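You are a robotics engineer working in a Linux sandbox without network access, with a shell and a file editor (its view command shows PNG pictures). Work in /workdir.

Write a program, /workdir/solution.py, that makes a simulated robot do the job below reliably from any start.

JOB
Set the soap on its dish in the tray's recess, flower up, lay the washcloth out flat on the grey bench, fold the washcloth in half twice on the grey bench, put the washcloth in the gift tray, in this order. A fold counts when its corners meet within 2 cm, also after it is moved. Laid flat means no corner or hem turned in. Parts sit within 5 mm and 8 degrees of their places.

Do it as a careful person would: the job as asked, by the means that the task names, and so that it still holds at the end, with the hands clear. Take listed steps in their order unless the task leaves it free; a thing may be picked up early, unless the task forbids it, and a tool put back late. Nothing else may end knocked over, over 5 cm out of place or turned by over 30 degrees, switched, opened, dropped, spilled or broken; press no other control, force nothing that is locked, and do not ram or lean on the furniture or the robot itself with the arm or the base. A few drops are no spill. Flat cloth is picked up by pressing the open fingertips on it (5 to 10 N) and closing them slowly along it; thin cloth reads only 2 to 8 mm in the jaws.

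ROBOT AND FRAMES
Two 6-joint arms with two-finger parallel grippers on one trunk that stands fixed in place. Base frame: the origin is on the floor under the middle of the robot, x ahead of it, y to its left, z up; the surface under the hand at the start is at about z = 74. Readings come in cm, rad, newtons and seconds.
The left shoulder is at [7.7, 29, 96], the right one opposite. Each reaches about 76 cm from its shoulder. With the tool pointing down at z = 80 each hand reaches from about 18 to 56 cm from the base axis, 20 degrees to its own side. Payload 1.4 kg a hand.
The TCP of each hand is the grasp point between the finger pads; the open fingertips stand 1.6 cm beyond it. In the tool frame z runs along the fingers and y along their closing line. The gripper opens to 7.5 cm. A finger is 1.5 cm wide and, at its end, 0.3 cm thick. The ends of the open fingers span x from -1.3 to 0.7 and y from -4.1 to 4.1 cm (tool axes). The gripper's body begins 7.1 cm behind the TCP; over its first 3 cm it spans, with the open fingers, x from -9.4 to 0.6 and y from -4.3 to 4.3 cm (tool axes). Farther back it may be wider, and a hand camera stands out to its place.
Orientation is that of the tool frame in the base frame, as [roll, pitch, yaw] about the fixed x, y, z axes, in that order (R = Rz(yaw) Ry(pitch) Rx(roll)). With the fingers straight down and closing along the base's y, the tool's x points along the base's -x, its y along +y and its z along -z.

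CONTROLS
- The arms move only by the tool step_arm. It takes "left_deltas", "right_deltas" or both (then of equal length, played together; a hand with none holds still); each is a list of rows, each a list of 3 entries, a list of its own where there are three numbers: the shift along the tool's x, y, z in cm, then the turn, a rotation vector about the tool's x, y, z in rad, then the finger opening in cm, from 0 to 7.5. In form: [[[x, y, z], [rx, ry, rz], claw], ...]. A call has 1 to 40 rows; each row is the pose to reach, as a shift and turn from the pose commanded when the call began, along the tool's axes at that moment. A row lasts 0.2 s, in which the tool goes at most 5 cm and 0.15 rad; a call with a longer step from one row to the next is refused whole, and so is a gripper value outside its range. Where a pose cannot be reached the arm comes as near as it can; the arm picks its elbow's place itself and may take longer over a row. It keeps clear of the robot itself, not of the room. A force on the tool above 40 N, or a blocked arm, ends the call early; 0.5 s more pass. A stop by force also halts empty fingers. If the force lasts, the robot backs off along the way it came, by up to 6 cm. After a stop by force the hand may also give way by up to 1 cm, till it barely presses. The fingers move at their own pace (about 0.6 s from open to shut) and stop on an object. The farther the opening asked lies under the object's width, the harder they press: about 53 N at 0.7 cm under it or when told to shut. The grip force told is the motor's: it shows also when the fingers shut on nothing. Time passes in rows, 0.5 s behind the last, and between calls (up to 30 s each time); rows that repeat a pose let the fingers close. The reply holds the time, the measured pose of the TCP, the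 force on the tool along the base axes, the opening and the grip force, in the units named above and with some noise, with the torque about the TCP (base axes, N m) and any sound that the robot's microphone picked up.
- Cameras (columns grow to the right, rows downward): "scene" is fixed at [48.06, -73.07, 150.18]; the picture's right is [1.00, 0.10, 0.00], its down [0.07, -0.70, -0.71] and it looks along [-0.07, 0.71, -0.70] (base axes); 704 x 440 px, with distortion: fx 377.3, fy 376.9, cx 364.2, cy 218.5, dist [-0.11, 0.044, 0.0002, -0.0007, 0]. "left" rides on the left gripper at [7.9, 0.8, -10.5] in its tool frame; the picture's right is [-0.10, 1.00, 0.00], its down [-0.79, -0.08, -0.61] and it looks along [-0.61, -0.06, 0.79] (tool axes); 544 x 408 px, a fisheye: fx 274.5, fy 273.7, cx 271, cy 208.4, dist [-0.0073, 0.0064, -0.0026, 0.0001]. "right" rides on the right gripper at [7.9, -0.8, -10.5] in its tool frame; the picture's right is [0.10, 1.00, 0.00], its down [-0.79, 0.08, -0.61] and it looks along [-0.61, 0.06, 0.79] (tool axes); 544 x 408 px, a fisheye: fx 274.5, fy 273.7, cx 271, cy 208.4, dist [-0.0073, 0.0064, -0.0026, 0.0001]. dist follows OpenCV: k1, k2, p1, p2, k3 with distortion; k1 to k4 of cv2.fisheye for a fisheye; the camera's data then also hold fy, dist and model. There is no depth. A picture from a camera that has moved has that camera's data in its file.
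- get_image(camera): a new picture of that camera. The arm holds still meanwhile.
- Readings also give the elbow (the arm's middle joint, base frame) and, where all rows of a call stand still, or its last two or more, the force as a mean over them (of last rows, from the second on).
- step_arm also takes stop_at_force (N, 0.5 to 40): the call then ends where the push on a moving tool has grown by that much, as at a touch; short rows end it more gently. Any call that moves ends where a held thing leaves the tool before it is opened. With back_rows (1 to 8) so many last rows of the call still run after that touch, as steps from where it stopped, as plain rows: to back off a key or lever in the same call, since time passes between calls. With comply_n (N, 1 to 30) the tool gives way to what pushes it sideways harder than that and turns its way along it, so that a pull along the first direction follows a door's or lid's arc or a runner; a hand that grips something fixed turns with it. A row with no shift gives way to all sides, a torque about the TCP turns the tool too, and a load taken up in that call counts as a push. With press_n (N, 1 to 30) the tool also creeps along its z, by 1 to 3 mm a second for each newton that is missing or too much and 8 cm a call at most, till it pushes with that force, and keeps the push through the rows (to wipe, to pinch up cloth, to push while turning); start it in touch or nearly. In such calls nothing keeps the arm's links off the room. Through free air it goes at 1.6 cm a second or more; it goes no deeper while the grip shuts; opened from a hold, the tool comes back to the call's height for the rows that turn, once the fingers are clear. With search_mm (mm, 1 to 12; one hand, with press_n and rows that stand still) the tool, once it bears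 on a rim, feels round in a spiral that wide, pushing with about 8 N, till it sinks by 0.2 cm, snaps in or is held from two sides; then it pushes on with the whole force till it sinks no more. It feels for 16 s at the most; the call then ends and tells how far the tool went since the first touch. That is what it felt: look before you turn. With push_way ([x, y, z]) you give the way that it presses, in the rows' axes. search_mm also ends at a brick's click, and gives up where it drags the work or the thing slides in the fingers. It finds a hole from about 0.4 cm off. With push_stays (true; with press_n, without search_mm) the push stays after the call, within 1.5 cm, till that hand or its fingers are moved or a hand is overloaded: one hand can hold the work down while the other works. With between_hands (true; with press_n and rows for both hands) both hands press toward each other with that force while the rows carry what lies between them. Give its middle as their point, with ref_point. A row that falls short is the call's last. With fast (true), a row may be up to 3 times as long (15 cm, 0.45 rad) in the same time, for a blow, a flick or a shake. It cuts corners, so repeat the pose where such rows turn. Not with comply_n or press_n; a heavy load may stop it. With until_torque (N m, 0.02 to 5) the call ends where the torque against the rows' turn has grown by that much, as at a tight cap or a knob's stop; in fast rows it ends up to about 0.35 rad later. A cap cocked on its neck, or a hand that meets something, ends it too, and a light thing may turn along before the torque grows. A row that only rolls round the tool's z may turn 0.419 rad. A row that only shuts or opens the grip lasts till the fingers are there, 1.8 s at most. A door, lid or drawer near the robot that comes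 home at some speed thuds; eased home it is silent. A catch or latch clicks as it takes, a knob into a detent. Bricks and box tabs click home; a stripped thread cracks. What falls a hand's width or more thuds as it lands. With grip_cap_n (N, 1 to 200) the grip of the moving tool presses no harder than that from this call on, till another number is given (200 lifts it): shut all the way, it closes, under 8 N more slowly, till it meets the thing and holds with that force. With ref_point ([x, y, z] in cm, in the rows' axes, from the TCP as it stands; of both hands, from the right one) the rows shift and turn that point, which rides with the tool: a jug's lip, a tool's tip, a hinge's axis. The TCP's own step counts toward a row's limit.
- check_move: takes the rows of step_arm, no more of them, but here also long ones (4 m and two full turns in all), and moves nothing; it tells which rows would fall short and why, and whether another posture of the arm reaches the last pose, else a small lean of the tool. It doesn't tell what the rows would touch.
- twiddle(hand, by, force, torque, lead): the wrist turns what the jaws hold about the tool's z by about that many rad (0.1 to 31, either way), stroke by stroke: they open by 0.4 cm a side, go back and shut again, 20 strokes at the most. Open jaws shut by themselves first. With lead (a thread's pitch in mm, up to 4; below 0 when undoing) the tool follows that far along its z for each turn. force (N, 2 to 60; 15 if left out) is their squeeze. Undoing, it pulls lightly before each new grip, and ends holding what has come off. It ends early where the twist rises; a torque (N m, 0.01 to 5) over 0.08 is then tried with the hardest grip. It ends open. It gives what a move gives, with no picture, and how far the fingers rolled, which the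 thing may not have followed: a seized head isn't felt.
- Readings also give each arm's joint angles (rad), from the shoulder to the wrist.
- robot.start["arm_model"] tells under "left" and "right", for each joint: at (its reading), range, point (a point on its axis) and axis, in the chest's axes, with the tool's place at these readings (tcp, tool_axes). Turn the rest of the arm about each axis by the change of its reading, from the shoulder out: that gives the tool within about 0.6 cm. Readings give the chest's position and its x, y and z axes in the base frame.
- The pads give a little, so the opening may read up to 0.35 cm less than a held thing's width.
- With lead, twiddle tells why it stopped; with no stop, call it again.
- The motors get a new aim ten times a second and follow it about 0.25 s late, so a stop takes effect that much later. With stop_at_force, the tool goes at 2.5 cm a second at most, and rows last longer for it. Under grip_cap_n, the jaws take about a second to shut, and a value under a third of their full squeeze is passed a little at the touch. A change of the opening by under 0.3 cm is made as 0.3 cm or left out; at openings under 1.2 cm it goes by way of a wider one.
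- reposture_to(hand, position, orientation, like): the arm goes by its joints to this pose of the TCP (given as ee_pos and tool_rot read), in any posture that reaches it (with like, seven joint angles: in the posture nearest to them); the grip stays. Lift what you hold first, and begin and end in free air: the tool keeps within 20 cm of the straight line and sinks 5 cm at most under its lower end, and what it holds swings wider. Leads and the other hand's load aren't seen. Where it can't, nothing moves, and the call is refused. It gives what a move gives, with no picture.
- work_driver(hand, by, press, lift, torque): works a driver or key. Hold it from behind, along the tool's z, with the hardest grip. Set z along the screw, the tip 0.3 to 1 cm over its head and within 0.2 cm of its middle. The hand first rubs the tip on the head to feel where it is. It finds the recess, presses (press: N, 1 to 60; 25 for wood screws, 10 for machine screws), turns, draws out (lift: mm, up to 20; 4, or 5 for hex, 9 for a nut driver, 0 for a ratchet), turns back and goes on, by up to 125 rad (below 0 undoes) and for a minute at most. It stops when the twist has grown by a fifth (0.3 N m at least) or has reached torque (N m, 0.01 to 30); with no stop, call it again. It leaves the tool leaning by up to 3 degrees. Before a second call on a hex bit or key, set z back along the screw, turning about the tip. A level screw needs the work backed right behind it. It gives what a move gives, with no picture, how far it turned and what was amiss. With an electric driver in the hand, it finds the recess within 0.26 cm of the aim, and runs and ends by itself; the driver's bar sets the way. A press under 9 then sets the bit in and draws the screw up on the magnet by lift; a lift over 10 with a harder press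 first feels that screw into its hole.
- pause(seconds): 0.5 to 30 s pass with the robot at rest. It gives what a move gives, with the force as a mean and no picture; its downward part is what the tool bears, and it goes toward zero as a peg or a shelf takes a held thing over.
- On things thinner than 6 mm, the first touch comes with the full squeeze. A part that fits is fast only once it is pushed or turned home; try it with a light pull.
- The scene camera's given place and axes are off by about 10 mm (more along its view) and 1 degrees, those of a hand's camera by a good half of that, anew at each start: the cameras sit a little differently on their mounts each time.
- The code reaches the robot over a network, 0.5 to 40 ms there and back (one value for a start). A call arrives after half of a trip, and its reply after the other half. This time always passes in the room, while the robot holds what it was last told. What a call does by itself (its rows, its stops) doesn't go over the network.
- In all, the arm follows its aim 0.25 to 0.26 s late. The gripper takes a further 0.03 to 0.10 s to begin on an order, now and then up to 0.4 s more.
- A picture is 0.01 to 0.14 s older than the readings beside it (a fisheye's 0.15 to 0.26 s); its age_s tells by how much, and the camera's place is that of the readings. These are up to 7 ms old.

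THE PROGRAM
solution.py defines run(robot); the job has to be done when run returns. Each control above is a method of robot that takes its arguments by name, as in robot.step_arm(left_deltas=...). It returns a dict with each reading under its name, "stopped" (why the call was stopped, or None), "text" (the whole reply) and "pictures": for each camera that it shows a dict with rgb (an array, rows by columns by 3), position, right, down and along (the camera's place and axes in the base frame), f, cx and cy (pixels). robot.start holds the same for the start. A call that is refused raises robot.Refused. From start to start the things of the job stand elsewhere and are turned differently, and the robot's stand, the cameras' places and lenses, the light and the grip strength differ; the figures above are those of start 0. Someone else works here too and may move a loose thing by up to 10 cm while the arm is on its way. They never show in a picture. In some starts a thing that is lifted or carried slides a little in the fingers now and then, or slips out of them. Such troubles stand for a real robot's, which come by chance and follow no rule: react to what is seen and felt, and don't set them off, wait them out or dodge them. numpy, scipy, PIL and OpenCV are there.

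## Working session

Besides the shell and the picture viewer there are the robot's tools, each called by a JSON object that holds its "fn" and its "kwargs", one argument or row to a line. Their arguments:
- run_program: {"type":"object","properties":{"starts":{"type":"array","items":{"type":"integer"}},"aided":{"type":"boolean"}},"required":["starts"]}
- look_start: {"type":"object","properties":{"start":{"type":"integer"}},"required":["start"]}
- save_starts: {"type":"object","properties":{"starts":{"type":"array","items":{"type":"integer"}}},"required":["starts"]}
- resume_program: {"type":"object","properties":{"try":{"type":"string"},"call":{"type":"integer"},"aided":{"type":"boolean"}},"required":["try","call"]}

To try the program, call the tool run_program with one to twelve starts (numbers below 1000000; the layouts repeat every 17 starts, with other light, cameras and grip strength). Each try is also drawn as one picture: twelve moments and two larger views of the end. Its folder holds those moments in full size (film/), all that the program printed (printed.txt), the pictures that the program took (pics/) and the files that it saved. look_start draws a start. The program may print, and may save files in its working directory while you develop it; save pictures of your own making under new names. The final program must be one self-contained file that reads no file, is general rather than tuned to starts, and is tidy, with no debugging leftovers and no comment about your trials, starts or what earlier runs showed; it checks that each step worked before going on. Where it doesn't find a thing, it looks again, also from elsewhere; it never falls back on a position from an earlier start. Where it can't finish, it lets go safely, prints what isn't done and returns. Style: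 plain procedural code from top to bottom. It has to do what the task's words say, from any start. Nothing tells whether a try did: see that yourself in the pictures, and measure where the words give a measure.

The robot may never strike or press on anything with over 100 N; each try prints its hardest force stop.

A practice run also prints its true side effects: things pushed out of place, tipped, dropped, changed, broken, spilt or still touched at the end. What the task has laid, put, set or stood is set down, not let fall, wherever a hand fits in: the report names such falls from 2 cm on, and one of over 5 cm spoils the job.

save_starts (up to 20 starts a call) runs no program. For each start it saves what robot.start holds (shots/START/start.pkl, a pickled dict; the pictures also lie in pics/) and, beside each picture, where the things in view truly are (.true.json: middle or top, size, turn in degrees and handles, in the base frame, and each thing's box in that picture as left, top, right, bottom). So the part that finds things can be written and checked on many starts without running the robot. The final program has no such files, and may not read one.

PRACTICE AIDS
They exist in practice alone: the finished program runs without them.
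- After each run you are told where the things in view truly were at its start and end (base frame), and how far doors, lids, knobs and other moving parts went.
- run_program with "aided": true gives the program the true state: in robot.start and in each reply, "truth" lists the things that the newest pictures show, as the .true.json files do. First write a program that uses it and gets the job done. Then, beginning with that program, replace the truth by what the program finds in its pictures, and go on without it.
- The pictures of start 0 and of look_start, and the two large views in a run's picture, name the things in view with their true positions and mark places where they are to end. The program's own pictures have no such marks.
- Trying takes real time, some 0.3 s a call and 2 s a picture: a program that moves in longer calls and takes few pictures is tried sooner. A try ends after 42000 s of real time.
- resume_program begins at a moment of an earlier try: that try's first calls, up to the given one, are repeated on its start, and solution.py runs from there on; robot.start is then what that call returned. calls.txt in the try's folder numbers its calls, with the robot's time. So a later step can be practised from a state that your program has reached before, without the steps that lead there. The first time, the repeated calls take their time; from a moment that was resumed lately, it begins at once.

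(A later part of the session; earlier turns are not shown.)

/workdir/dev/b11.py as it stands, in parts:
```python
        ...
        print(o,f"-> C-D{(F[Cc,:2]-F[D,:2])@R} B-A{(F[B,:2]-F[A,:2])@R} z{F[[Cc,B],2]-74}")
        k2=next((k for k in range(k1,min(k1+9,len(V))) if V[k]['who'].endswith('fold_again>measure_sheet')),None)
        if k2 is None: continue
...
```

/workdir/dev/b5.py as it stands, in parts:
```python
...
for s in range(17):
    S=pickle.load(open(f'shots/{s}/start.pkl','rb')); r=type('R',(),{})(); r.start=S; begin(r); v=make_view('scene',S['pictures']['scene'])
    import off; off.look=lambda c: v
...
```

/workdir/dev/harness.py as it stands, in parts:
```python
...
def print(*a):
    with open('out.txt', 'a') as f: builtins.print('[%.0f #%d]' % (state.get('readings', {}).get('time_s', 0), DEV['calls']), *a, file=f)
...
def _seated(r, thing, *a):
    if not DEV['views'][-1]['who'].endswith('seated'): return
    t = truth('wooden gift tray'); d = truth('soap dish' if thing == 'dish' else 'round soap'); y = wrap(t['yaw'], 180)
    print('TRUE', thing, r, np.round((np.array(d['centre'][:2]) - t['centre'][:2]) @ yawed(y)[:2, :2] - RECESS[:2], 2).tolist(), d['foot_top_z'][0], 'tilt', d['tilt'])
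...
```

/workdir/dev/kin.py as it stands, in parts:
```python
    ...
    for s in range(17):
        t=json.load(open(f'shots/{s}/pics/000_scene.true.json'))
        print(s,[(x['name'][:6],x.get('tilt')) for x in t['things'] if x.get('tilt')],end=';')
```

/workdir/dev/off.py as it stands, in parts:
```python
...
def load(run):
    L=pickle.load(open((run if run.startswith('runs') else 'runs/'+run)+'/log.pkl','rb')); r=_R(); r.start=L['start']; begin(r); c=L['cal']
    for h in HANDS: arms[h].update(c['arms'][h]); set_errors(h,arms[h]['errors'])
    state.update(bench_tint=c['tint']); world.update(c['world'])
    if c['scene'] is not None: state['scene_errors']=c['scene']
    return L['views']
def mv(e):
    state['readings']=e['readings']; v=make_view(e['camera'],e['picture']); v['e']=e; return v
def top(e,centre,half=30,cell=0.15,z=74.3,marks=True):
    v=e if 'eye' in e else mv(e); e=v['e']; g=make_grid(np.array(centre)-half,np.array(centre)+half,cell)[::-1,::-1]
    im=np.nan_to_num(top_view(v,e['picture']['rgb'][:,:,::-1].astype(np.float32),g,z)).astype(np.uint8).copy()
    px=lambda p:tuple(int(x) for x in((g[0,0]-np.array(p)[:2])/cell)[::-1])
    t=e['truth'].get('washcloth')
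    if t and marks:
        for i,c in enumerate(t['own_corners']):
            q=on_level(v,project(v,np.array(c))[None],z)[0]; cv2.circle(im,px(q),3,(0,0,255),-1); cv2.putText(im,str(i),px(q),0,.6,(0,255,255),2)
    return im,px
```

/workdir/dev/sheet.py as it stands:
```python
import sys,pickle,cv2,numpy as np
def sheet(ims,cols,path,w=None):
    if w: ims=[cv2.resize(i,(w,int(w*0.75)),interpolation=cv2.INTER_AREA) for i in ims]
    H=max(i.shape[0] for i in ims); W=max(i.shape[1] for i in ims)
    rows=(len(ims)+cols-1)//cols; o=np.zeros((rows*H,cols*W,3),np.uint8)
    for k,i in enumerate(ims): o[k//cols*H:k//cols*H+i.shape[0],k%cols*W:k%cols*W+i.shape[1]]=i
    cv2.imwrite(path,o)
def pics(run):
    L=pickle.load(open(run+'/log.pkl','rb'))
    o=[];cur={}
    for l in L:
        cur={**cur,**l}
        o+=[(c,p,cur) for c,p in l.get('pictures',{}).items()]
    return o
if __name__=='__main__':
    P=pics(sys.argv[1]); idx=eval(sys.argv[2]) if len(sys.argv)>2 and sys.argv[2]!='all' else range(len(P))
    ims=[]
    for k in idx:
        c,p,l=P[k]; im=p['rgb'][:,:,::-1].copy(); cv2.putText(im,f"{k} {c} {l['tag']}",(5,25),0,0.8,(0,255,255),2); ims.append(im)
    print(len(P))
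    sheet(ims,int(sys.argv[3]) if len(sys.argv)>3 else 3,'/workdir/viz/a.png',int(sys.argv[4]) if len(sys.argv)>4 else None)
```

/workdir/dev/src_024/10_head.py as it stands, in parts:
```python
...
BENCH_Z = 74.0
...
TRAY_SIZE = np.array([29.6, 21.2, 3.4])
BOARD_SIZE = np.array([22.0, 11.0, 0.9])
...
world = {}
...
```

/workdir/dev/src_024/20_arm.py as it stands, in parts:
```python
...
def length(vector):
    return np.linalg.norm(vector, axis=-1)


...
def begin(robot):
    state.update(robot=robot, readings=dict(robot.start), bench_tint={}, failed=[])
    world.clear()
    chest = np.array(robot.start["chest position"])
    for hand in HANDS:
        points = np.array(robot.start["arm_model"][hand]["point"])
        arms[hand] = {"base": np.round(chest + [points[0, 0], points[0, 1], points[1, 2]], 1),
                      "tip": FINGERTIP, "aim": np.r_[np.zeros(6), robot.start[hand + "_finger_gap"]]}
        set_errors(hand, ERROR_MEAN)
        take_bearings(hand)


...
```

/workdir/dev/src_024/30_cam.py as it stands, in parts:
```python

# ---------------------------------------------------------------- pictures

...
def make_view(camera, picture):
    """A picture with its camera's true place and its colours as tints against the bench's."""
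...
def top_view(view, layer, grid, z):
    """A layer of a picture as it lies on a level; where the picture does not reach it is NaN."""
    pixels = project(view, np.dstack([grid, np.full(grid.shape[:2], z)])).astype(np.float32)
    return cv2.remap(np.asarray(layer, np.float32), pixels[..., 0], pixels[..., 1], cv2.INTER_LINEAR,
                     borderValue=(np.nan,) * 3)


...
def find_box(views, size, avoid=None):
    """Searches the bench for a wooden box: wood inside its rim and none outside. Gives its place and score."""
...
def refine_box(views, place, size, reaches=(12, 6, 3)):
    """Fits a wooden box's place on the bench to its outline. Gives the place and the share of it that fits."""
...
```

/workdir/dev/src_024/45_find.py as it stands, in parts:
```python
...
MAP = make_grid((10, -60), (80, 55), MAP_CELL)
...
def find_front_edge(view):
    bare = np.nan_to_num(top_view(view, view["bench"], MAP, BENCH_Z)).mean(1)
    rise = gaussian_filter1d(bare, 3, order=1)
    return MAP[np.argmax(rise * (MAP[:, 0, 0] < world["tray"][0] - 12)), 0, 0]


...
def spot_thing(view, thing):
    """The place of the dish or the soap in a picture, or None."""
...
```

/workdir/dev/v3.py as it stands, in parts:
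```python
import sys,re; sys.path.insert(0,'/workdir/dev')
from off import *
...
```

View /workdir/viz/a.png

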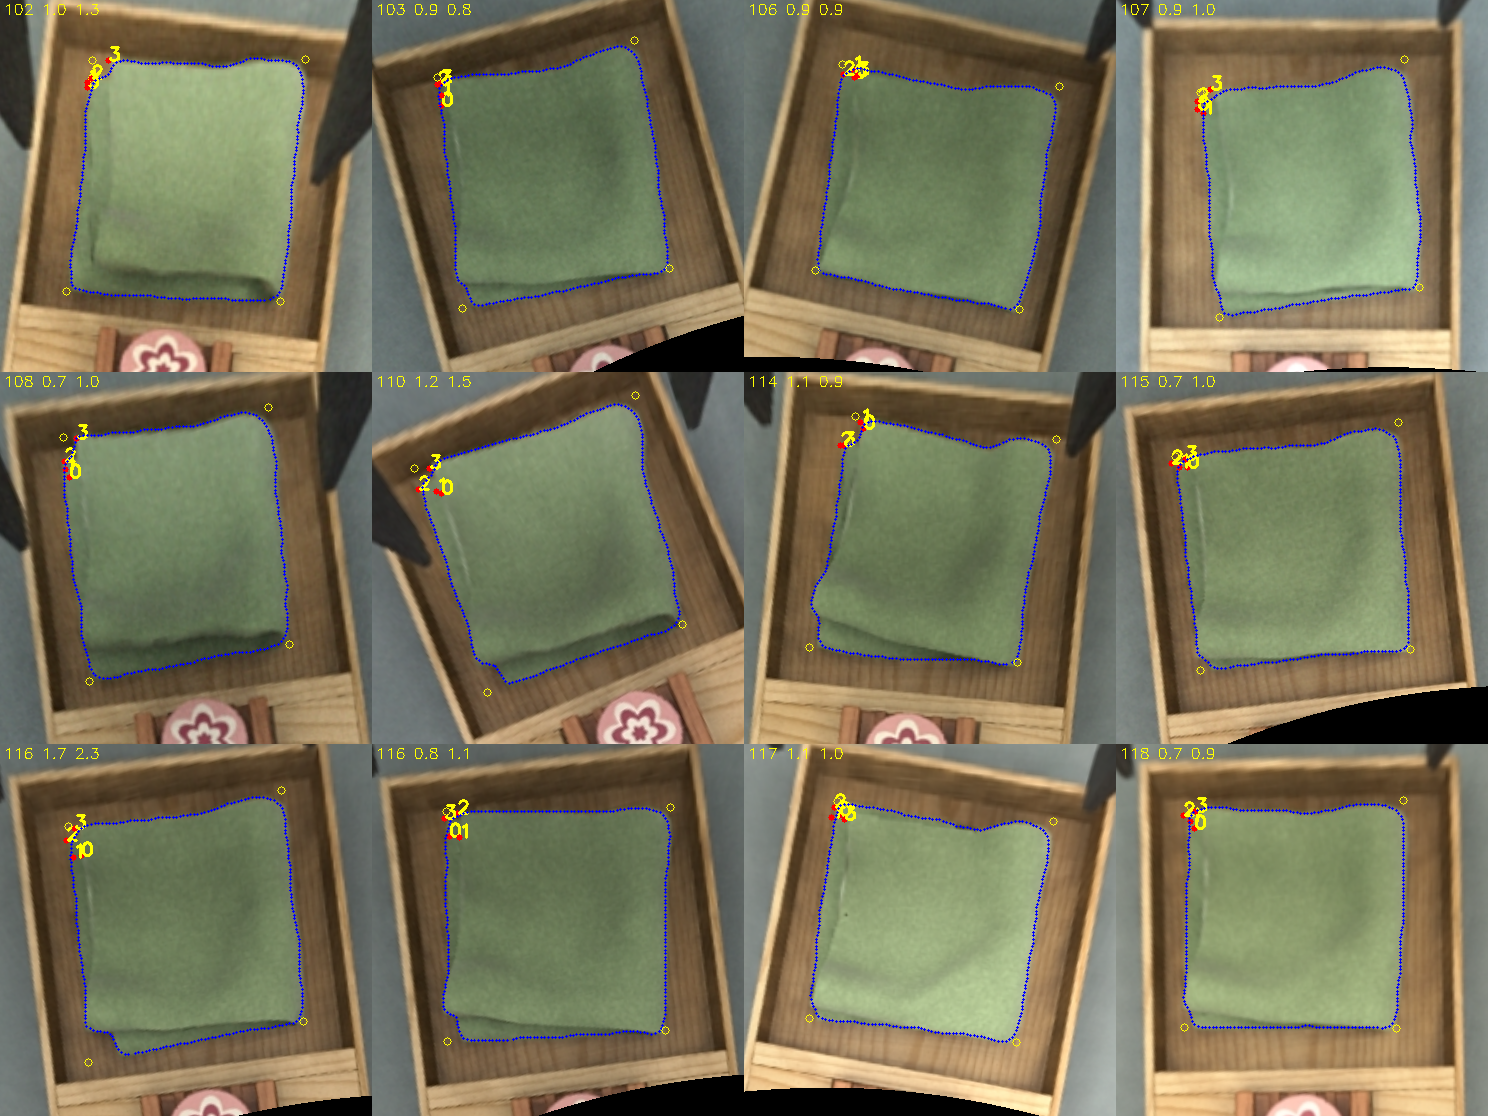

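```bash
cd /workdir; for r in runs/025_start*; do echo $r; grep -E "FOLD1|FOLDED|INTRAY|folded" $r/out.txt | cut -d']' -f2- | cut -c1-150; done; cat > /tmp/a.py <<'E'
import sys; sys.path.insert(0,'/workdir/dev')
from off import *
ims=[]
for run in sorted(glob.glob('runs/025_start*')):
    V=load(run)
    for k,e in enumerate(V):
        if e['who'].endswith('fold_again>measure_sheet') and e['camera']=='left':
            world.update(e['world']); v=mv(e); m=np.array(e['truth']['washcloth']['centre'])
            im,px=top(v,m[:2],13,0.07,z=75.5)
            cv2.drawMarker(im,px(v['eye']),(255,255,255)); 
            cv2.putText(im,f"{run[-3:]} eye {np.round(v['eye']-m)}",(3,14),0,.5,(0,255,255),1); ims.append(im)
sheet(ims,4,'viz/a.png')
E
python3 /tmp/a.py
```

```text
runs/025_start102
 folded once with sides [15.1 30.7 14.7 30.2], straying 0.6 cm, blunt by 0.9 cm
 FOLD1 [ 0.  -0.4  1. ] [0.3 1.1 1. ]
 folded twice with sides [15.6 15.2 16.4 15.2] and corners 2.0 cm apart
 FOLDED [[0.0, 0.4, 0.6], [-0.2, 0.5, 1.2], [0.0, 1.8, 2.1]] spread 1.8
 INTRAY [[-0.2, 0.1, 0.6], [-0.4, 0.5, 1.2], [0.1, 1.7, 2.0]] spread 1.7 at [ 0.1 -0. ] top 78.6
runs/025_start103
 folded once with sides [14.9 30.4 14.7 30.4], straying 0.9 cm, blunt by 1.2 cm
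 FOLD1 [-0.4  0.8  0.7] [0.7 1.4 1. ]
 folded twice with sides [15.5 14.9 16.2 15.4] and corners 1.1 cm apart
 FOLDED [[-0.3, -0.8, 0.6], [0.1, -0.4, 1.2], [-0.6, -0.0, 2.2]] spread 0.89
 INTRAY [[0.3, 0.4, 0.6], [0.8, 0.4, 1.1], [0.1, 0.9, 2.1]] spread 0.92 at [0.5 0.4] top 78.5
runs/025_start105
 not done: soap on the dish; washcloth laid flat, folded twice and in the tray
runs/025_start106
 folded once with sides [15.3 30.6 15.1 30.2], straying 0.9 cm, blunt by 0.7 cm
 FOLD1 [0.  0.7 0.9] [1.  1.  1.3]
 folded twice with sides [15.  13.4 15.2 16.2] and corners 2.0 cm apart
 FOLDED [[0.0, -0.6, 0.7], [-1.0, -1.0, 1.2], [-1.5, 0.3, 2.1]] spread 1.8
 INTRAY [[0.2, -0.1, 0.6], [-0.6, -0.6, 1.1], [-1.1, 0.7, 2.1]] spread 1.49 at [-0.1 -0.4] top 78.5
runs/025_start107
 folded once with sides [14.7 30.3 15.1 29.4], straying 0.9 cm, blunt by 1.1 cm
 FOLD1 [-0.3 -0.1  1. ] [0.4 1.1 1.2]
 folded twice with sides [16.1 14.1 16.2 15.4] and corners 1.7 cm apart
 FOLDED [[-0.3, 0.1, 0.6], [0.3, 0.0, 1.0], [0.6, 1.4, 2.0]] spread 1.64
 INTRAY [[-0.6, 0.5, 0.6], [0.0, 0.2, 1.0], [0.2, 1.3, 2.1]] spread 1.32 at [-0.5 -0.5] top 78.6
runs/025_start108
 folded once with sides [14.6 30.1 14.5 30.6], straying 0.3 cm, blunt by 0.5 cm
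 FOLD1 [0.1 0.4 0.9] [0.  0.8 1.1]
 folded twice with sides [15.4 15.  15.8 15.5] and corners 1.3 cm apart
 FOLDED [[0.0, -0.4, 0.6], [-0.4, -0.3, 1.2], [0.1, 0.9, 1.9]] spread 1.3
 INTRAY [[0.0, 0.0, 0.6], [-0.0, 0.1, 1.2], [0.7, 1.3, 1.9]] spread 1.5 at [0.5 0.4] top 78.3
runs/025_start110
 folded once with sides [15.1 30.7 14.8 30.4], straying 0.9 cm, blunt by 1.0 cm
 FOLD1 [-0.3  0.7  1.1] [0.4 1.1 1.1]
 folded twice with sides [15.5 14.2 15.7 15.9] and corners 2.0 cm apart
 FOLDED [[-0.3, -0.5, 0.5], [-0.4, -0.7, 1.1], [-0.2, 0.5, 1.9]] spread 1.22
 INTRAY [[-0.1, -0.2, 0.5], [-0.1, -1.2, 1.1], [0.2, 0.2, 1.9]] spread 1.44 at [ 0.4 -0. ] top 78.2
runs/025_start114
 folded once with sides [14.9 30.7 15.2 30.8], straying 1.2 cm, blunt by 1.6 cm
 FOLD1 [-0.6  0.6  0.9] [1.  1.7 0.9]
 folded twice with sides [16.1 15.1 16.3 15.1] and corners 1.4 cm apart
 FOLDED [[-0.6, -0.7, 0.6], [0.7, 0.3, 0.9], [-0.2, 0.3, 1.9]] spread 1.64
 INTRAY [[-0.6, 0.5, 0.7], [0.8, 1.7, 0.7], [0.3, 1.7, 1.8]] spread 1.9 at [ 0.7 -0. ] top 78.4
runs/025_start115
 folded once with sides [15.  29.9 15.  30.7], straying 0.8 cm, blunt by 1.2 cm
 FOLD1 [-0.3  0.7  0.9] [0.9 1.2 1. ]
 folded twice with sides [14.7 14.6 15.8 16. ] and corners 1.6 cm apart
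 FOLDED [[-0.4, -0.6, 0.6], [-0.8, -0.9, 1.2], [-1.4, 0.2, 1.9]] spread 1.41
 INTRAY [[-0.3, -0.4, 0.5], [-0.3, -0.7, 1.1], [-0.7, 0.4, 1.9]] spread 1.22 at [0.3 0.8] top 78.5
runs/025_start116
 folded once with sides [15.1 30.5 14.9 30.5], straying 0.6 cm, blunt by 0.9 cm
 FOLD1 [-0.4  0.7  0.5] [0.7 1.  1.2]
 folded twice with sides [15.7 13.8 15.8 15.7] and corners 1.1 cm apart
 FOLDED [[-0.4, -0.7, 0.4], [0.2, -0.5, 1.0], [-0.1, 0.7, 2.0]] spread 1.43
 INTRAY [[-0.3, -0.5, 0.4], [0.6, -0.7, 0.9], [0.6, 0.2, 2.0]] spread 1.17 at [ 0.2 -0.1] top 78.5
 starting over with the washcloth: the folded washcloth does not lie neatly in the tray
 folded once with sides [14.5 29.6 14.7 30.7], straying 0.8 cm, blunt by 1.2 cm
 FOLD1 [-0.4  0.5  0.4] [0.9 1.3 0.5]
 folded twice with sides [15.6 14.9 15.8 15.5] and corners 1.1 cm apart
 FOLDED [[-0.4, -0.6, 0.4], [0.6, -0.5, 1.0], [0.1, 0.5, 1.7]] spread 1.21
 INTRAY [[-0.2, -0.6, 0.5], [0.8, -0.7, 0.9], [0.6, 0.4, 1.6]] spread 1.27 at [0.5 0.1] top 78.4
runs/025_start117
 folded once with sides [15.  30.4 15.3 30.5], straying 0.5 cm, blunt by 0.8 cm
 FOLD1 [-0.2  1.   0.6] [1.5 1.3 1.3]
 folded twice with sides [15.2 14.6 15.4 15.8] and corners 1.5 cm apart
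 FOLDED [[-0.2, -1.0, 0.5], [0.1, -0.9, 1.1], [-1.5, -0.2, 1.9]] spread 1.75
 INTRAY [[-0.6, -0.4, 0.6], [-0.1, -0.2, 1.1], [-1.3, 0.8, 1.8]] spread 1.53 at [0.1 0.4] top 78.8
runs/025_start118
 folded once with sides [15.1 30.3 14.9 30.2], straying 0.6 cm, blunt by 0.7 cm
 FOLD1 [-0.2  0.5  0.9] [0.8 0.8 1. ]
 folded twice with sides [15.3 13.7 15.7 15.7] and corners 1.3 cm apart
 FOLDED [[-0.2, -0.3, 0.6], [-0.4, -0.4, 1.2], [-0.7, 0.9, 2.1]] spread 1.33
 INTRAY [[0.1, -0.1, 0.6], [0.1, -0.4, 1.2], [-0.3, 0.7, 2.2]] spread 1.17 at [0.5 0.8] top 78.6
```

View /workdir/viz/a.png

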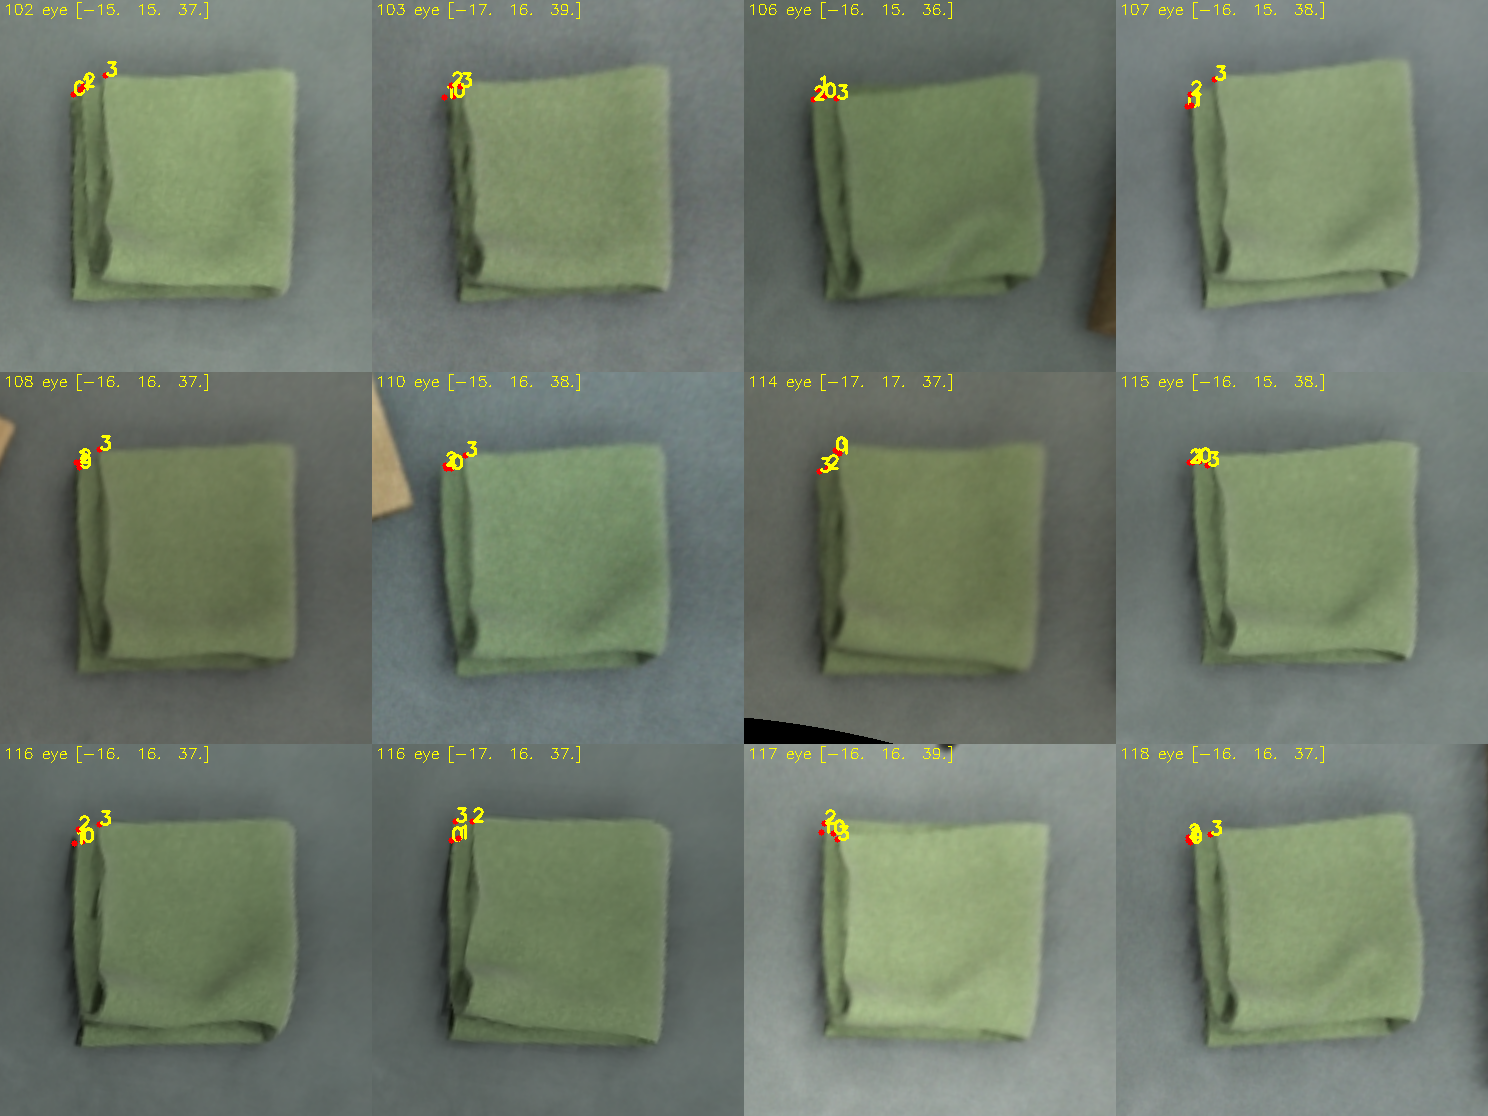

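```bash
cd /workdir; cut -c1-330 runs/025_start114/out.txt | head -50; grep -h -E "STOPPED|ODD|starting over" runs/025_start*/out.txt runs/024_start*/out.txt | cut -c1-250
```

```text
[85 #62] . plan_move dish (('left', 0), [40.0, 2.4, 74.0, 15.0])
[103 #71] . pick_up left True 5.55
[113 #78] . set_down left True 7.45
[117 #81] . plan_move dish (('right', 0), [42.3, -28.4, 76.9, -5.5])
[132 #91] . pick_up right True 5.55
[148 #99] . set_down right True 7.49
[162 #108] the dish is 0.05, 0.11 cm from its place
[162 #108] TRUE dish True [0.1, 0.11] 76.8 tilt 0
[221 #150] . pinch right True 0.38
[238 #159] . plan_move soap (('right', 24), [42.4, -28.4, 78.8, -5.5])
[251 #168] . pick_up right True 4.79
[261 #175] . set_down right True 7.49
[272 #184] the soap is -0.09, -0.04 cm from its place
[272 #184] TRUE soap True [-0.09, -0.01] 78.7 tilt 0
[294 #198] . pinch right True 0.46
[307 #203] the cloth trails 21.6 cm
[373 #234] . scoop right True 0.49
[388 #240] the cloth trails 28.8 cm
[391 #242] ODD lay_flat>take_lowest_corner right hand out of reach, approached as far as the arm can: row 5 (row 5: joint 4 at its end (1 is at the shoulder); short by 2.2 cm and 0.052 rad)
[393 #242] starting over with the washcloth: the washcloth slipped from the fingers
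[426 #262] . pinch right True 0.3
[439 #267] the cloth trails 20.6 cm
[493 #294] . scoop right True 0.46
[506 #299] the cloth trails 27.3 cm
[557 #326] . scoop right True 0.34
[570 #331] the cloth trails 35.9 cm
[579 #336] . pinch left True 0.3
[596 #344] the next corner makes 101 degrees, 24.6 cm from the held one
[606 #351] . scoop left True 0.27
[630 #363] TRUE cloth [[39.9, -4.5, 75.5], [65.9, -10.6, 74.9], [66.5, 19.1, 74.3], [36.7, 17.3, 74.6]] open 0.93 top 77.3 gaps [22.1 26.7 29.7 29.9 35.6 40.4]
[630 #363] laid out with sides [29.8 25.4 27.4 30. ], straying 1.2 cm, blunt by 0.5 cm
[644 #371] . scoop left True 0.34
[656 #378] . scoop right True 0.38
[679 #390] TRUE cloth [[37.7, -10.7, 74.3], [67.3, -10.0, 74.9], [66.5, 19.5, 74.3], [37.2, 18.3, 74.8]] open 1.0 top 75.0 gaps [29.  29.3 29.5 29.6 41.3 41.7]
[679 #390] laid out with sides [29.2 30.3 30.  30. ], straying 0.7 cm, blunt by 0.5 cm
[691 #397] . scoop left True 0.42
[704 #404] . scoop right True 0.38
[737 #425] TRUE cloth [[54.6, -8.9, 75.6], [53.6, -10.6, 74.7], [53.8, 19.1, 74.3], [53.2, 19.7, 75.2]] open 0.52 top 76.2 gaps [ 1.2  2.2 28.  28.6 29.7 30.3]
[737 #425] folded once with sides [14.9 30.7 15.2 30.8], straying 1.2 cm, blunt by 1.6 cm
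[737 #425] FOLD1 [-0.6  0.6  0.9] [1.  1.7 0.9]
[760 #436] . scoop right True 0.61
[809 #463] TRUE cloth [[55.6, 4.3, 75.2], [54.7, 4.3, 76.2], [54.9, 4.6, 74.3], [54.3, 5.3, 74.9]] open 0.27 top 78.0 gaps [1.1 1.2 1.3 1.7 1.7 1.9]
[809 #463] folded twice with sides [16.1 15.1 16.3 15.1] and corners 1.4 cm apart
[809 #463] FOLDED [[-0.6, -0.7, 0.6], [0.7, 0.3, 0.9], [-0.2, 0.3, 1.9]] spread 1.64
[828 #472] . scoop right True 1.1
[844 #480] laid in with sides [16.5 14.6 15.8 14.1], straying 1.1 cm, blunt by 0.9 cm
[844 #480] TRUE cloth [[66.0, -25.2, 75.6], [65.5, -25.1, 76.7], [65.4, -23.4, 74.9], [64.8, -23.8, 75.6]] open 0.25 top 78.4 gaps [1.  1.2 1.8 1.8 2.  2.5]
[844 #480] INTRAY [[-0.6, 0.5, 0.7], [0.8, 1.7, 0.7], [0.3, 1.7, 1.8]] spread 1.9 at [ 0.7 -0. ] top 78.4
[855 #489] the soap is -0.08, -0.02 cm from its place
[855 #489] TRUE soap True [-0.09, -0.01] 78.7 tilt 0
[124 #89] STOPPED set_into_tray stopped in row 4 (right hand): the held thing left the tool; the commanded pose is now the measured one {}
[466 #416] STOPPED pick_up stopped in row 2 (right hand): the held thing left the tool; the commanded pose is now the measured one {}
[107 #74] STOPPED set_into_tray stopped in row 10 (right hand): the held thing left the tool; the commanded pose is now the measured one {}
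[391 #242] ODD lay_flat>take_lowest_corner right hand out of reach, approached as far as the arm can: row 5 (row 5: joint 4 at its end (1 is at the shoulder); short by 2.2 cm and 0.052 rad)
[393 #242] starting over with the washcloth: the washcloth slipped from the fingers
[256 #171] STOPPED lay_flat>take_a_corner>pinch stopped in row 2 (right hand): the held thing left the tool; the commanded pose is now the measured one {}
[277 #185] STOPPED lay_flat>take_a_corner>pinch stopped in row 14 (right hand): the held thing left the tool; the commanded pose is now the measured one {'press_n': 8, 'push_way': [0.0998181152225728, 0.03414075058125939, 0.9944198072359387], 'grip_c
[633 #369] starting over with the washcloth: the folded washcloth does not lie neatly in the tray
[16 #14] STOPPED  stopped in row 9 (left hand): the held thing left the tool; the commanded pose is now the measured one {}
[74 #52] STOPPED set_into_tray stopped in row 5 (right hand): the held thing left the tool; the commanded pose is now the measured one {}
[74 #44] STOPPED set_into_tray stopped in row 5 (right hand): the held thing left the tool; the commanded pose is now the measured one {}
[16 #13] STOPPED  stopped in row 6 (left hand): the held thing left the tool; the commanded pose is now the measured one {}
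```

{"fn": "save_starts", "kwargs": {
  "starts": [201,202,203,204,205,206,207,208,209,210,211,212,213,214,215,216,217,218,219,220]
}}

```text
shots/201: start.pkl, pics/000_scene.true.json, pics/000_right.true.json, pics/000_left.true.json
shots/202: start.pkl, pics/000_scene.true.json, pics/000_right.true.json, pics/000_left.true.json
shots/203: start.pkl, pics/000_scene.true.json, pics/000_right.true.json, pics/000_left.true.json
shots/204: start.pkl, pics/000_scene.true.json, pics/000_right.true.json, pics/000_left.true.json
shots/205: start.pkl, pics/000_scene.true.json, pics/000_right.true.json, pics/000_left.true.json
shots/206: start.pkl, pics/000_scene.true.json, pics/000_right.true.json, pics/000_left.true.json
shots/207: start.pkl, pics/000_scene.true.json, pics/000_right.true.json, pics/000_left.true.json
shots/208: start.pkl, pics/000_scene.true.json, pics/000_right.true.json, pics/000_left.true.json
shots/209: start.pkl, pics/000_scene.true.json, pics/000_right.true.json, pics/000_left.true.json
shots/210: start.pkl, pics/000_scene.true.json, pics/000_right.true.json, pics/000_left.true.json
shots/211: start.pkl, pics/000_scene.true.json, pics/000_right.true.json, pics/000_left.true.json
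shots/212: start.pkl, pics/000_scene.true.json, pics/000_right.true.json, pics/000_left.true.json
shots/213: start.pkl, pics/000_scene.true.json, pics/000_right.true.json, pics/000_left.true.json
shots/214: start.pkl, pics/000_scene.true.json, pics/000_right.true.json, pics/000_left.true.json
shots/215: start.pkl, pics/000_scene.true.json, pics/000_right.true.json, pics/000_left.true.json
shots/216: start.pkl, pics/000_scene.true.json, pics/000_right.true.json, pics/000_left.true.json
shots/217: start.pkl, pics/000_scene.true.json, pics/000_right.true.json, pics/000_left.true.json
shots/218: start.pkl, pics/000_scene.true.json, pics/000_right.true.json, pics/000_left.true.json
shots/219: start.pkl, pics/000_scene.true.json, pics/000_right.true.json, pics/000_left.true.json
shots/220: start.pkl, pics/000_scene.true.json, pics/000_right.true.json, pics/000_left.true.json
```

{"fn": "save_starts", "kwargs": {
  "starts": [221,222,223,224,225,226,227,228,229,230,231,232,233,234,235,236,237,238,239,240]
}}

```text
shots/221: start.pkl, pics/000_scene.true.json, pics/000_right.true.json, pics/000_left.true.json
shots/222: start.pkl, pics/000_scene.true.json, pics/000_right.true.json, pics/000_left.true.json
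shots/223: start.pkl, pics/000_scene.true.json, pics/000_right.true.json, pics/000_left.true.json
shots/224: start.pkl, pics/000_scene.true.json, pics/000_right.true.json, pics/000_left.true.json
shots/225: start.pkl, pics/000_scene.true.json, pics/000_right.true.json, pics/000_left.true.json
shots/226: start.pkl, pics/000_scene.true.json, pics/000_right.true.json, pics/000_left.true.json
shots/227: start.pkl, pics/000_scene.true.json, pics/000_right.true.json, pics/000_left.true.json
shots/228: start.pkl, pics/000_scene.true.json, pics/000_right.true.json, pics/000_left.true.json
shots/229: start.pkl, pics/000_scene.true.json, pics/000_right.true.json, pics/000_left.true.json
shots/230: start.pkl, pics/000_scene.true.json, pics/000_right.true.json, pics/000_left.true.json
shots/231: start.pkl, pics/000_scene.true.json, pics/000_right.true.json, pics/000_left.true.json
shots/232: start.pkl, pics/000_scene.true.json, pics/000_right.true.json, pics/000_left.true.json
shots/233: start.pkl, pics/000_scene.true.json, pics/000_right.true.json, pics/000_left.true.json
shots/234: start.pkl, pics/000_scene.true.json, pics/000_right.true.json, pics/000_left.true.json
shots/235: start.pkl, pics/000_scene.true.json, pics/000_right.true.json, pics/000_left.true.json
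shots/236: start.pkl, pics/000_scene.true.json, pics/000_right.true.json, pics/000_left.true.json
shots/237: start.pkl, pics/000_scene.true.json, pics/000_right.true.json, pics/000_left.true.json
shots/238: start.pkl, pics/000_scene.true.json, pics/000_right.true.json, pics/000_left.true.json
shots/239: start.pkl, pics/000_scene.true.json, pics/000_right.true.json, pics/000_left.true.json
shots/240: start.pkl, pics/000_scene.true.json, pics/000_right.true.json, pics/000_left.true.json
```

```bash
cd /workdir; cat > /tmp/a.py <<'E'
import sys; sys.path.insert(0,'/workdir/dev')
from off import *
import json
ims=[]
for s in range(201,241):
    st=pickle.load(open(f'shots/{s}/start.pkl','rb')); r=type('R',(),{})(); r.start=st; begin(r)
    p=st['pictures']['scene']; v=make_view('scene',p)
    T=json.load(open(f'shots/{s}/pics/000_scene.true.json')); T=T['things'] if isinstance(T,dict) else T; T={t['name']:t for t in T}
    tray,ts=find_box([v],TRAY_SIZE); board,bs=find_box([v],BOARD_SIZE,avoid=tray)
    tray=refine_box([v],tray,TRAY_SIZE)[0]
    world.update(tray=tray,board=board if bs>.35 else None); world['front']=find_front_edge(v)
    tt=T.get('wooden gift tray')
    out=[]
    for th,nm in (('dish','soap dish'),('soap','round soap')):
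        f=spot_thing(v,th); out.append(None if f is None else (np.round(length(f[:2]-T[nm]['centre'][:2]),1) if nm in T else 'FALSE'))
    print(s,s%17,np.round(p['position']),'tray',round(ts,2),None if tt is None else np.round(tray[:2]-tt['centre'][:2],1),'board',round(bs,2),'front',round(world['front'],1),*out)
    im=cv2.resize(p['rgb'][:,:,::-1],(300,188),interpolation=cv2.INTER_AREA); cv2.putText(im,str(s),(3,14),0,.5,(0,255,255),1); ims.append(im)
sheet(ims,6,'viz/a.png')
E
python3 /tmp/a.py
```

```text
201 14 [ 60. -92. 184.] tray 0.99 [-1.8  0.6] board 1.0 front 25.4 1.9 2.2
202 15 [ 60. -77. 142.] tray 0.98 [ 0.7 -1.5] board 0.99 front 24.0 3.3 2.7
203 16 [ 68.  48. 166.] tray 0.9 [-0.3 -2.6] board 1.0 front 22.2 1.7 2.1
204 0 [ 52. -76. 141.] tray 0.96 [-2.  -0.6] board 0.95 front 30.0 2.4 None
205 1 [ 46. -80. 148.] tray 0.98 [-0.   1.5] board 0.97 front 27.2 2.8 2.1
206 2 [   9. -109.  155.] tray 0.94 [-0.8 -1.5] board 0.88 front 16.6 3.8 2.9
207 3 [ 67.  44. 168.] tray 0.94 [-1.4 -0.5] board 1.0 front 21.0 1.2 1.5
208 4 [ 59. -56. 164.] tray 0.99 [1.7 0. ] board 1.0 front 29.8 2.5 2.7
209 5 [ 68. -72. 194.] tray 1.0 [0.1 1.5] board 1.0 front 27.6 1.3 1.5
210 6 [ 78. -61. 161.] tray 0.99 [1.2 0.2] board 0.99 front 34.2 2.0 1.6
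211 7 [ 63.  53. 166.] tray 0.96 [3.  1.5] board 1.0 front 21.0 3.1 2.9
212 8 [ 45. -80. 155.] tray 0.97 [1.  1.4] board 0.97 front 28.4 2.9 3.8
213 9 [ 54. -58. 165.] tray 0.97 [0.4 0.4] board 1.0 front 22.4 1.1 0.6
214 10 [ 59. -73. 142.] tray 0.91 [ 0.9 -0.3] board 0.92 front 23.2 3.2 1.9
215 11 [ -24. -138.  183.] tray 0.75 [-1.5  5.1] board 0.92 front 19.4 8.7 7.9
216 12 [  43. -132.  194.] tray 0.92 [-1.5 -0.6] board 1.0 front 30.8 1.9 None
217 13 [ 71. -90. 176.] tray 0.78 [2.1 0.3] board 0.99 front 24.8 2.8 2.5
218 14 [ 54. -92. 181.] tray 0.99 [-2.8  2.6] board 1.0 front 24.6 4.0 4.2
219 15 [  32. -104.  170.] tray 0.93 [1.3 0.3] board 0.74 front 23.8 1.8 1.6
220 16 [ 57. -67. 144.] tray 0.93 [0.8 0.1] board 0.99 front 22.4 4.5 2.2
221 0 [ 54. -58. 166.] tray 1.0 [-1.3  2.2] board 1.0 front 31.2 2.6 2.4
222 1 [ 62. -76. 194.] tray 1.0 [1.6 1.7] board 1.0 front 29.0 2.9 2.4
223 2 [ 77. -64. 136.] tray 0.89 [-0.5 -0.9] board 1.0 front 16.8 0.8 0.8
224 3 [ 51. -93. 182.] tray 0.95 [0.8 4.7] board 0.95 front 23.2 8.1 7.3
225 4 [  35. -104.  155.] tray 0.76 [-1.1  3.6] board 0.93 front 25.2 7.1 6.6
226 5 [ 73. -42. 167.] tray 0.96 [-0.4  0. ] board 1.0 front 27.2 0.3 0.3
227 6 [ 76. -97. 179.] tray 0.89 [-0.5 -0.5] board 0.99 front 31.4 1.8 1.6
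228 7 [ 56. -56. 153.] tray 0.99 [-0.4  1.5] board 1.0 front 17.6 1.0 1.2
229 8 [ 70.  33. 167.] tray 0.98 [ 1.4 -0.4] board 1.0 front 29.2 1.9 1.6
230 9 [  16. -148.  178.] tray 0.82 [1.7 2. ] board 0.94 front 24.0 4.9 4.4
231 10 [  31. -103.  161.] tray 0.95 [-0.2 -1. ] board 0.96 front 22.0 1.6 1.8
232 11 [  57. -114.  160.] tray 0.87 [-2.5 -0.9] board 0.96 front 19.4 3.4 3.0
233 12 [  69. -110.  157.] tray 0.94 [-1. -1.] board 1.0 front 31.6 3.6 None
234 13 [ 58. -62. 161.] tray 1.0 [-0.8  1. ] board 0.99 front 21.4 2.4 1.8
235 14 [ 46. -74. 154.] tray 0.99 [0.2 1. ] board 1.0 front 27.6 1.1 0.9
236 15 [ 69. -63. 154.] tray 0.97 [ 0.5 -0.1] board 1.0 front 22.8 0.6 0.7
237 16 [ 46. -54. 167.] tray 1.0 [-0.4 -0.2] board 1.0 front 21.4 1.1 1.1
238 0 [ 65. -71. 152.] tray 0.98 [ 0.5 -0.5] board 0.98 front 32.8 0.5 0.3
239 1 [ 54. -69. 159.] tray 1.0 [ 0.7 -1.5] board 0.72 front 27.8 3.4 1.8
240 2 [ 15. -20. 217.] tray 0.98 [0.8 0.5] board 0.86 front 17.6 0.4 0.5
```

View /workdir/viz/a.png

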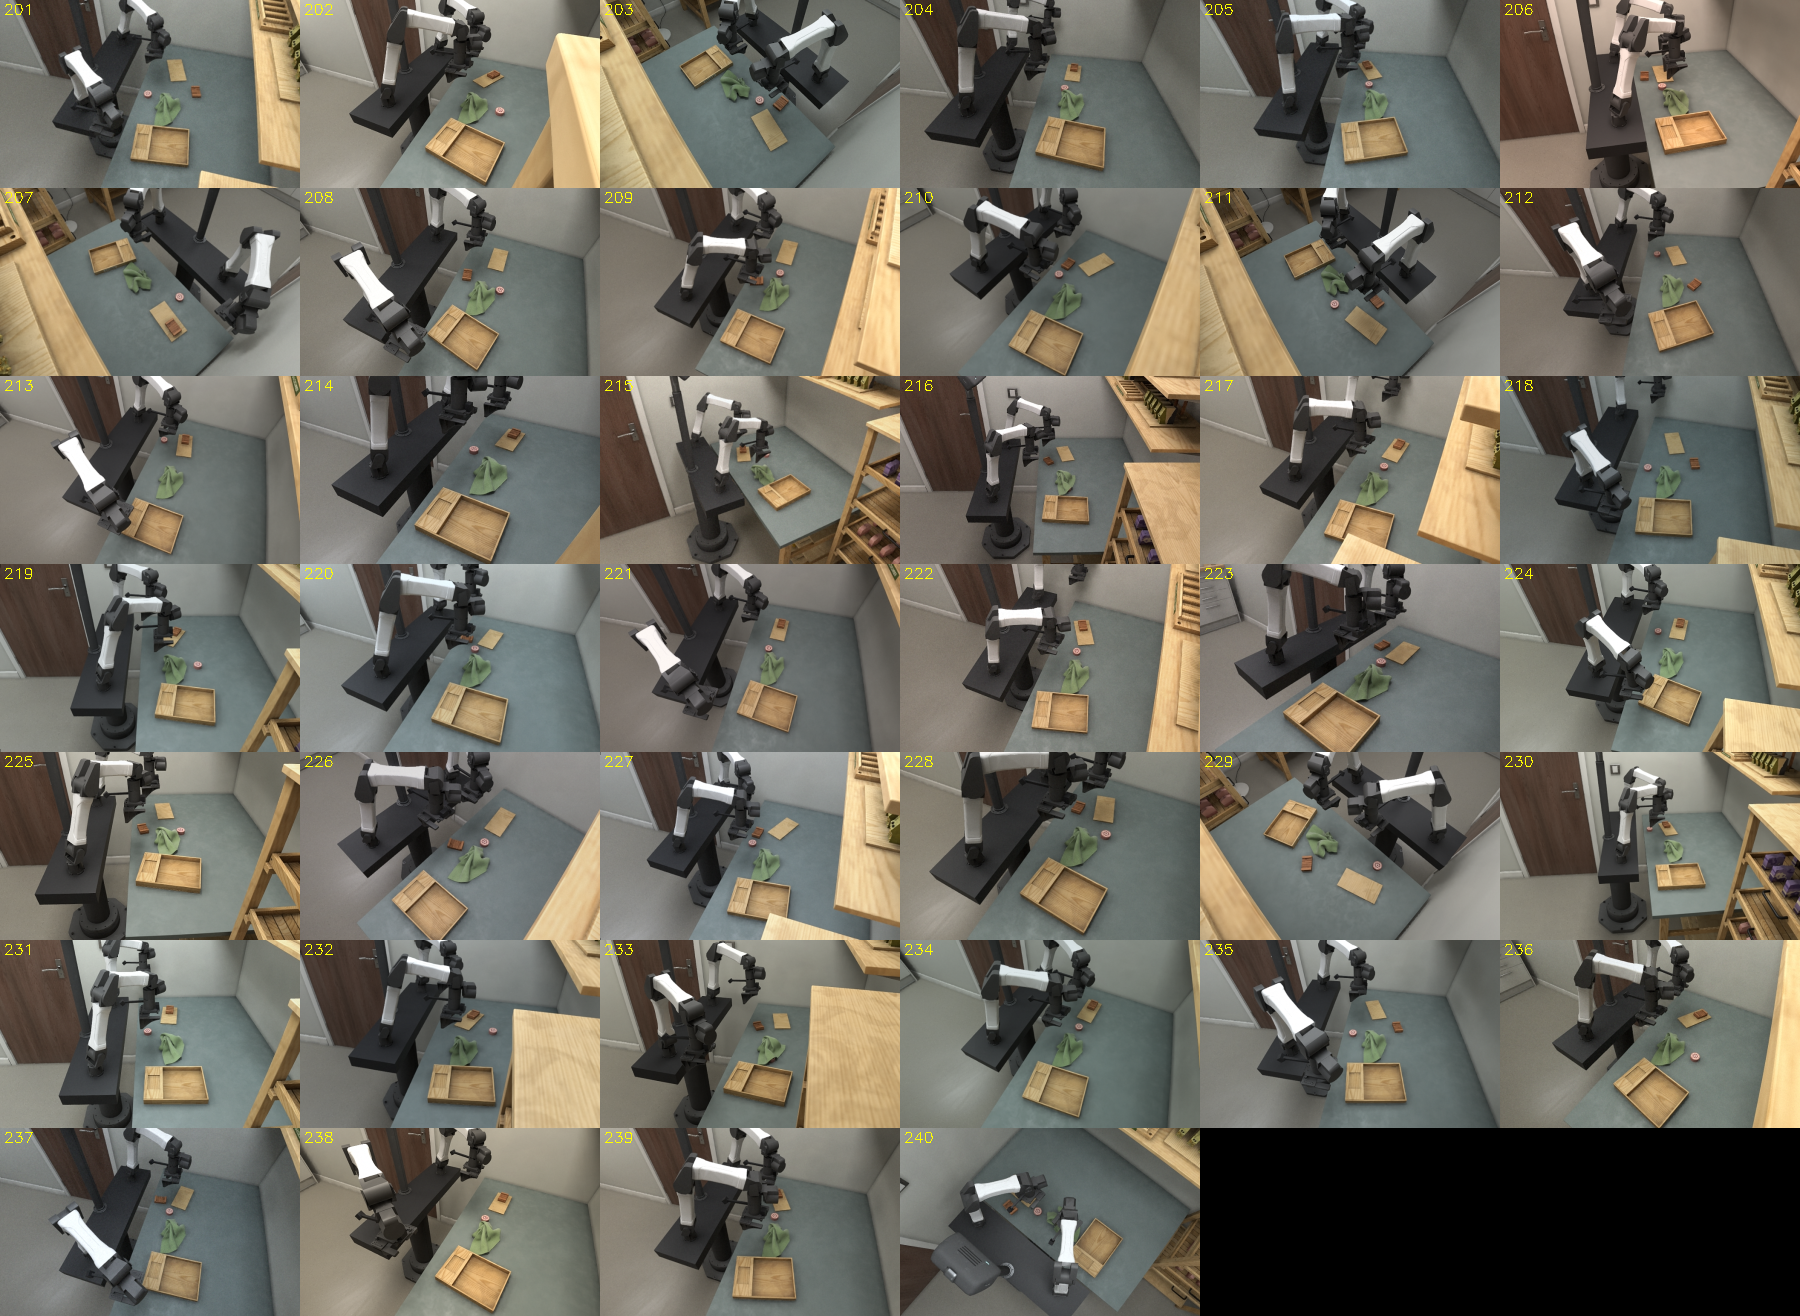

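```bash
cd /workdir
cat > /tmp/a.py <<'E'
import sys; sys.path.insert(0,'/workdir/dev')
from off import *
L=pickle.load(open('runs/025_start114/log.pkl','rb'))
for c,t,r in L['log']:
    if 236<=c<=243: print(c,t,r.get('right_ee_pos'),r.get('right_joint angles'))
print([ (i,j) for i,j in enumerate(L['start']['arm_model']['right']['range'])])
for run in sorted(glob.glob('runs/025_start*')):
    V=load(run); vs=[mv(e) for e in V if e['who']=='calibrate'][1:]
    def fe(vs):
        bare=sum(np.nan_to_num(top_view(view, view["bench"], MAP, BENCH_Z)).mean(1) for view in vs)
        rise = gaussian_filter1d(bare, 3, order=1)
        return round(MAP[np.argmax(rise * (MAP[:, 0, 0] < world["tray"][0] - 12)), 0, 0],1)
    print(run,int(run[-3:])%17,fe(vs[:1]),fe(vs[1:]),fe(vs))
E
python3 /tmp/a.py; cat dev/d1.py | head -30; cat dev/ed.py
```

```text
236 lay_flat>trail_out [47.94, -4.64, 101.41] [0.466, 0.777, 0.0, 0.623, 1.379, 1.506, 0.677]
237 lay_flat>trail_out [48.13, -25.06, 87.73] [0.08, 0.883, 0.0, 0.977, 1.323, 1.553, 0.291]
238 lay_flat>trail_out [48.11, -25.07, 87.74] [0.08, 0.883, 0.0, 0.977, 1.325, 1.553, 0.291]
239 lay_flat>trail_out [48.12, -25.11, 87.75] [0.079, 0.881, 0.0, 0.977, 1.323, 1.553, 0.291]
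241 lay_flat>take_lowest_corner [48.08, -25.09, 87.73] [0.079, 0.881, 0.0, 0.981, 1.323, 1.553, 0.291]
242 lay_flat>take_lowest_corner [47.17, -18.32, 98.51] [0.241, 0.759, 0.0, 0.74, 1.525, 1.552, 0.274]
243  [47.17, -18.34, 98.51] [0.241, 0.759, 0.0, 0.74, 1.525, 1.552, 0.274]
[(0, [-2.58309, 3.01942]), (1, [-1.53589, 2.05949]), (2, [0.0, 0.0]), (3, [0.03491, 3.05433]), (4, [-1.53589, 1.53589]), (5, [0.03491, 3.10669]), (6, [-2.05949, 2.05949])]
runs/025_start102 0 32.8 32.8 32.8
runs/025_start103 1 27.4 27.4 27.4
runs/025_start105 3 24.0 22.6 22.6
runs/025_start106 4 27.2 27.6 27.4
runs/025_start107 5 27.4 27.4 27.4
runs/025_start108 6 32.4 32.6 32.6
runs/025_start110 8 27.6 27.6 27.6
runs/025_start114 12 32.6 32.6 32.6
runs/025_start115 13 22.8 22.6 22.8
runs/025_start116 14 27.4 27.6 27.6
runs/025_start117 15 22.4 22.6 22.6
runs/025_start118 16 22.6 22.6 22.6
def exp(robot):
    quick_cal(); world['tray'][3] = wrap(world['tray'][3], 180); world['front'] = find_front_edge(look('scene'))
    for thing, n in (('dish', 'soap dish'), ('soap', 'round soap')):
        put_in_tray(thing); t = truth('wooden gift tray'); d = truth(n); y = wrap(t['yaw'], 180)
        print('RESULT', thing, np.round((np.array(d['centre'][:2]) - t['centre'][:2]) @ yawed(y)[:2, :2] - [RECESS_AT, 0], 2).tolist(), d['foot_top_z'][0], d['tilt'], round(wrap(d['yaw'] - y, 180)))
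    park(*HANDS); find_cloth()
def sub(f,a,b):
    f='/workdir/src/'+f if '/' not in f else f
    s=open(f).read(); assert s.count(a)==1,(f,a,s.count(a)); open(f,'w').write(s.replace(a,b))
def fn(f,name,text):
    """replace top-level function name by text"""
    import re
    f='/workdir/src/'+f; s=open(f).read(); m=re.search(r'^def %s\(.*?(?=^\S|\Z)'%name,s[0:],re.S|re.M)
    a=s.index('def %s('%name); m=re.search(r'\n\n\n|\Z',s[a:]); b=a+m.start()
    open(f,'w').write(s[:a]+text.strip('\n')+(s[b:] if m.group() else '\n'))
```

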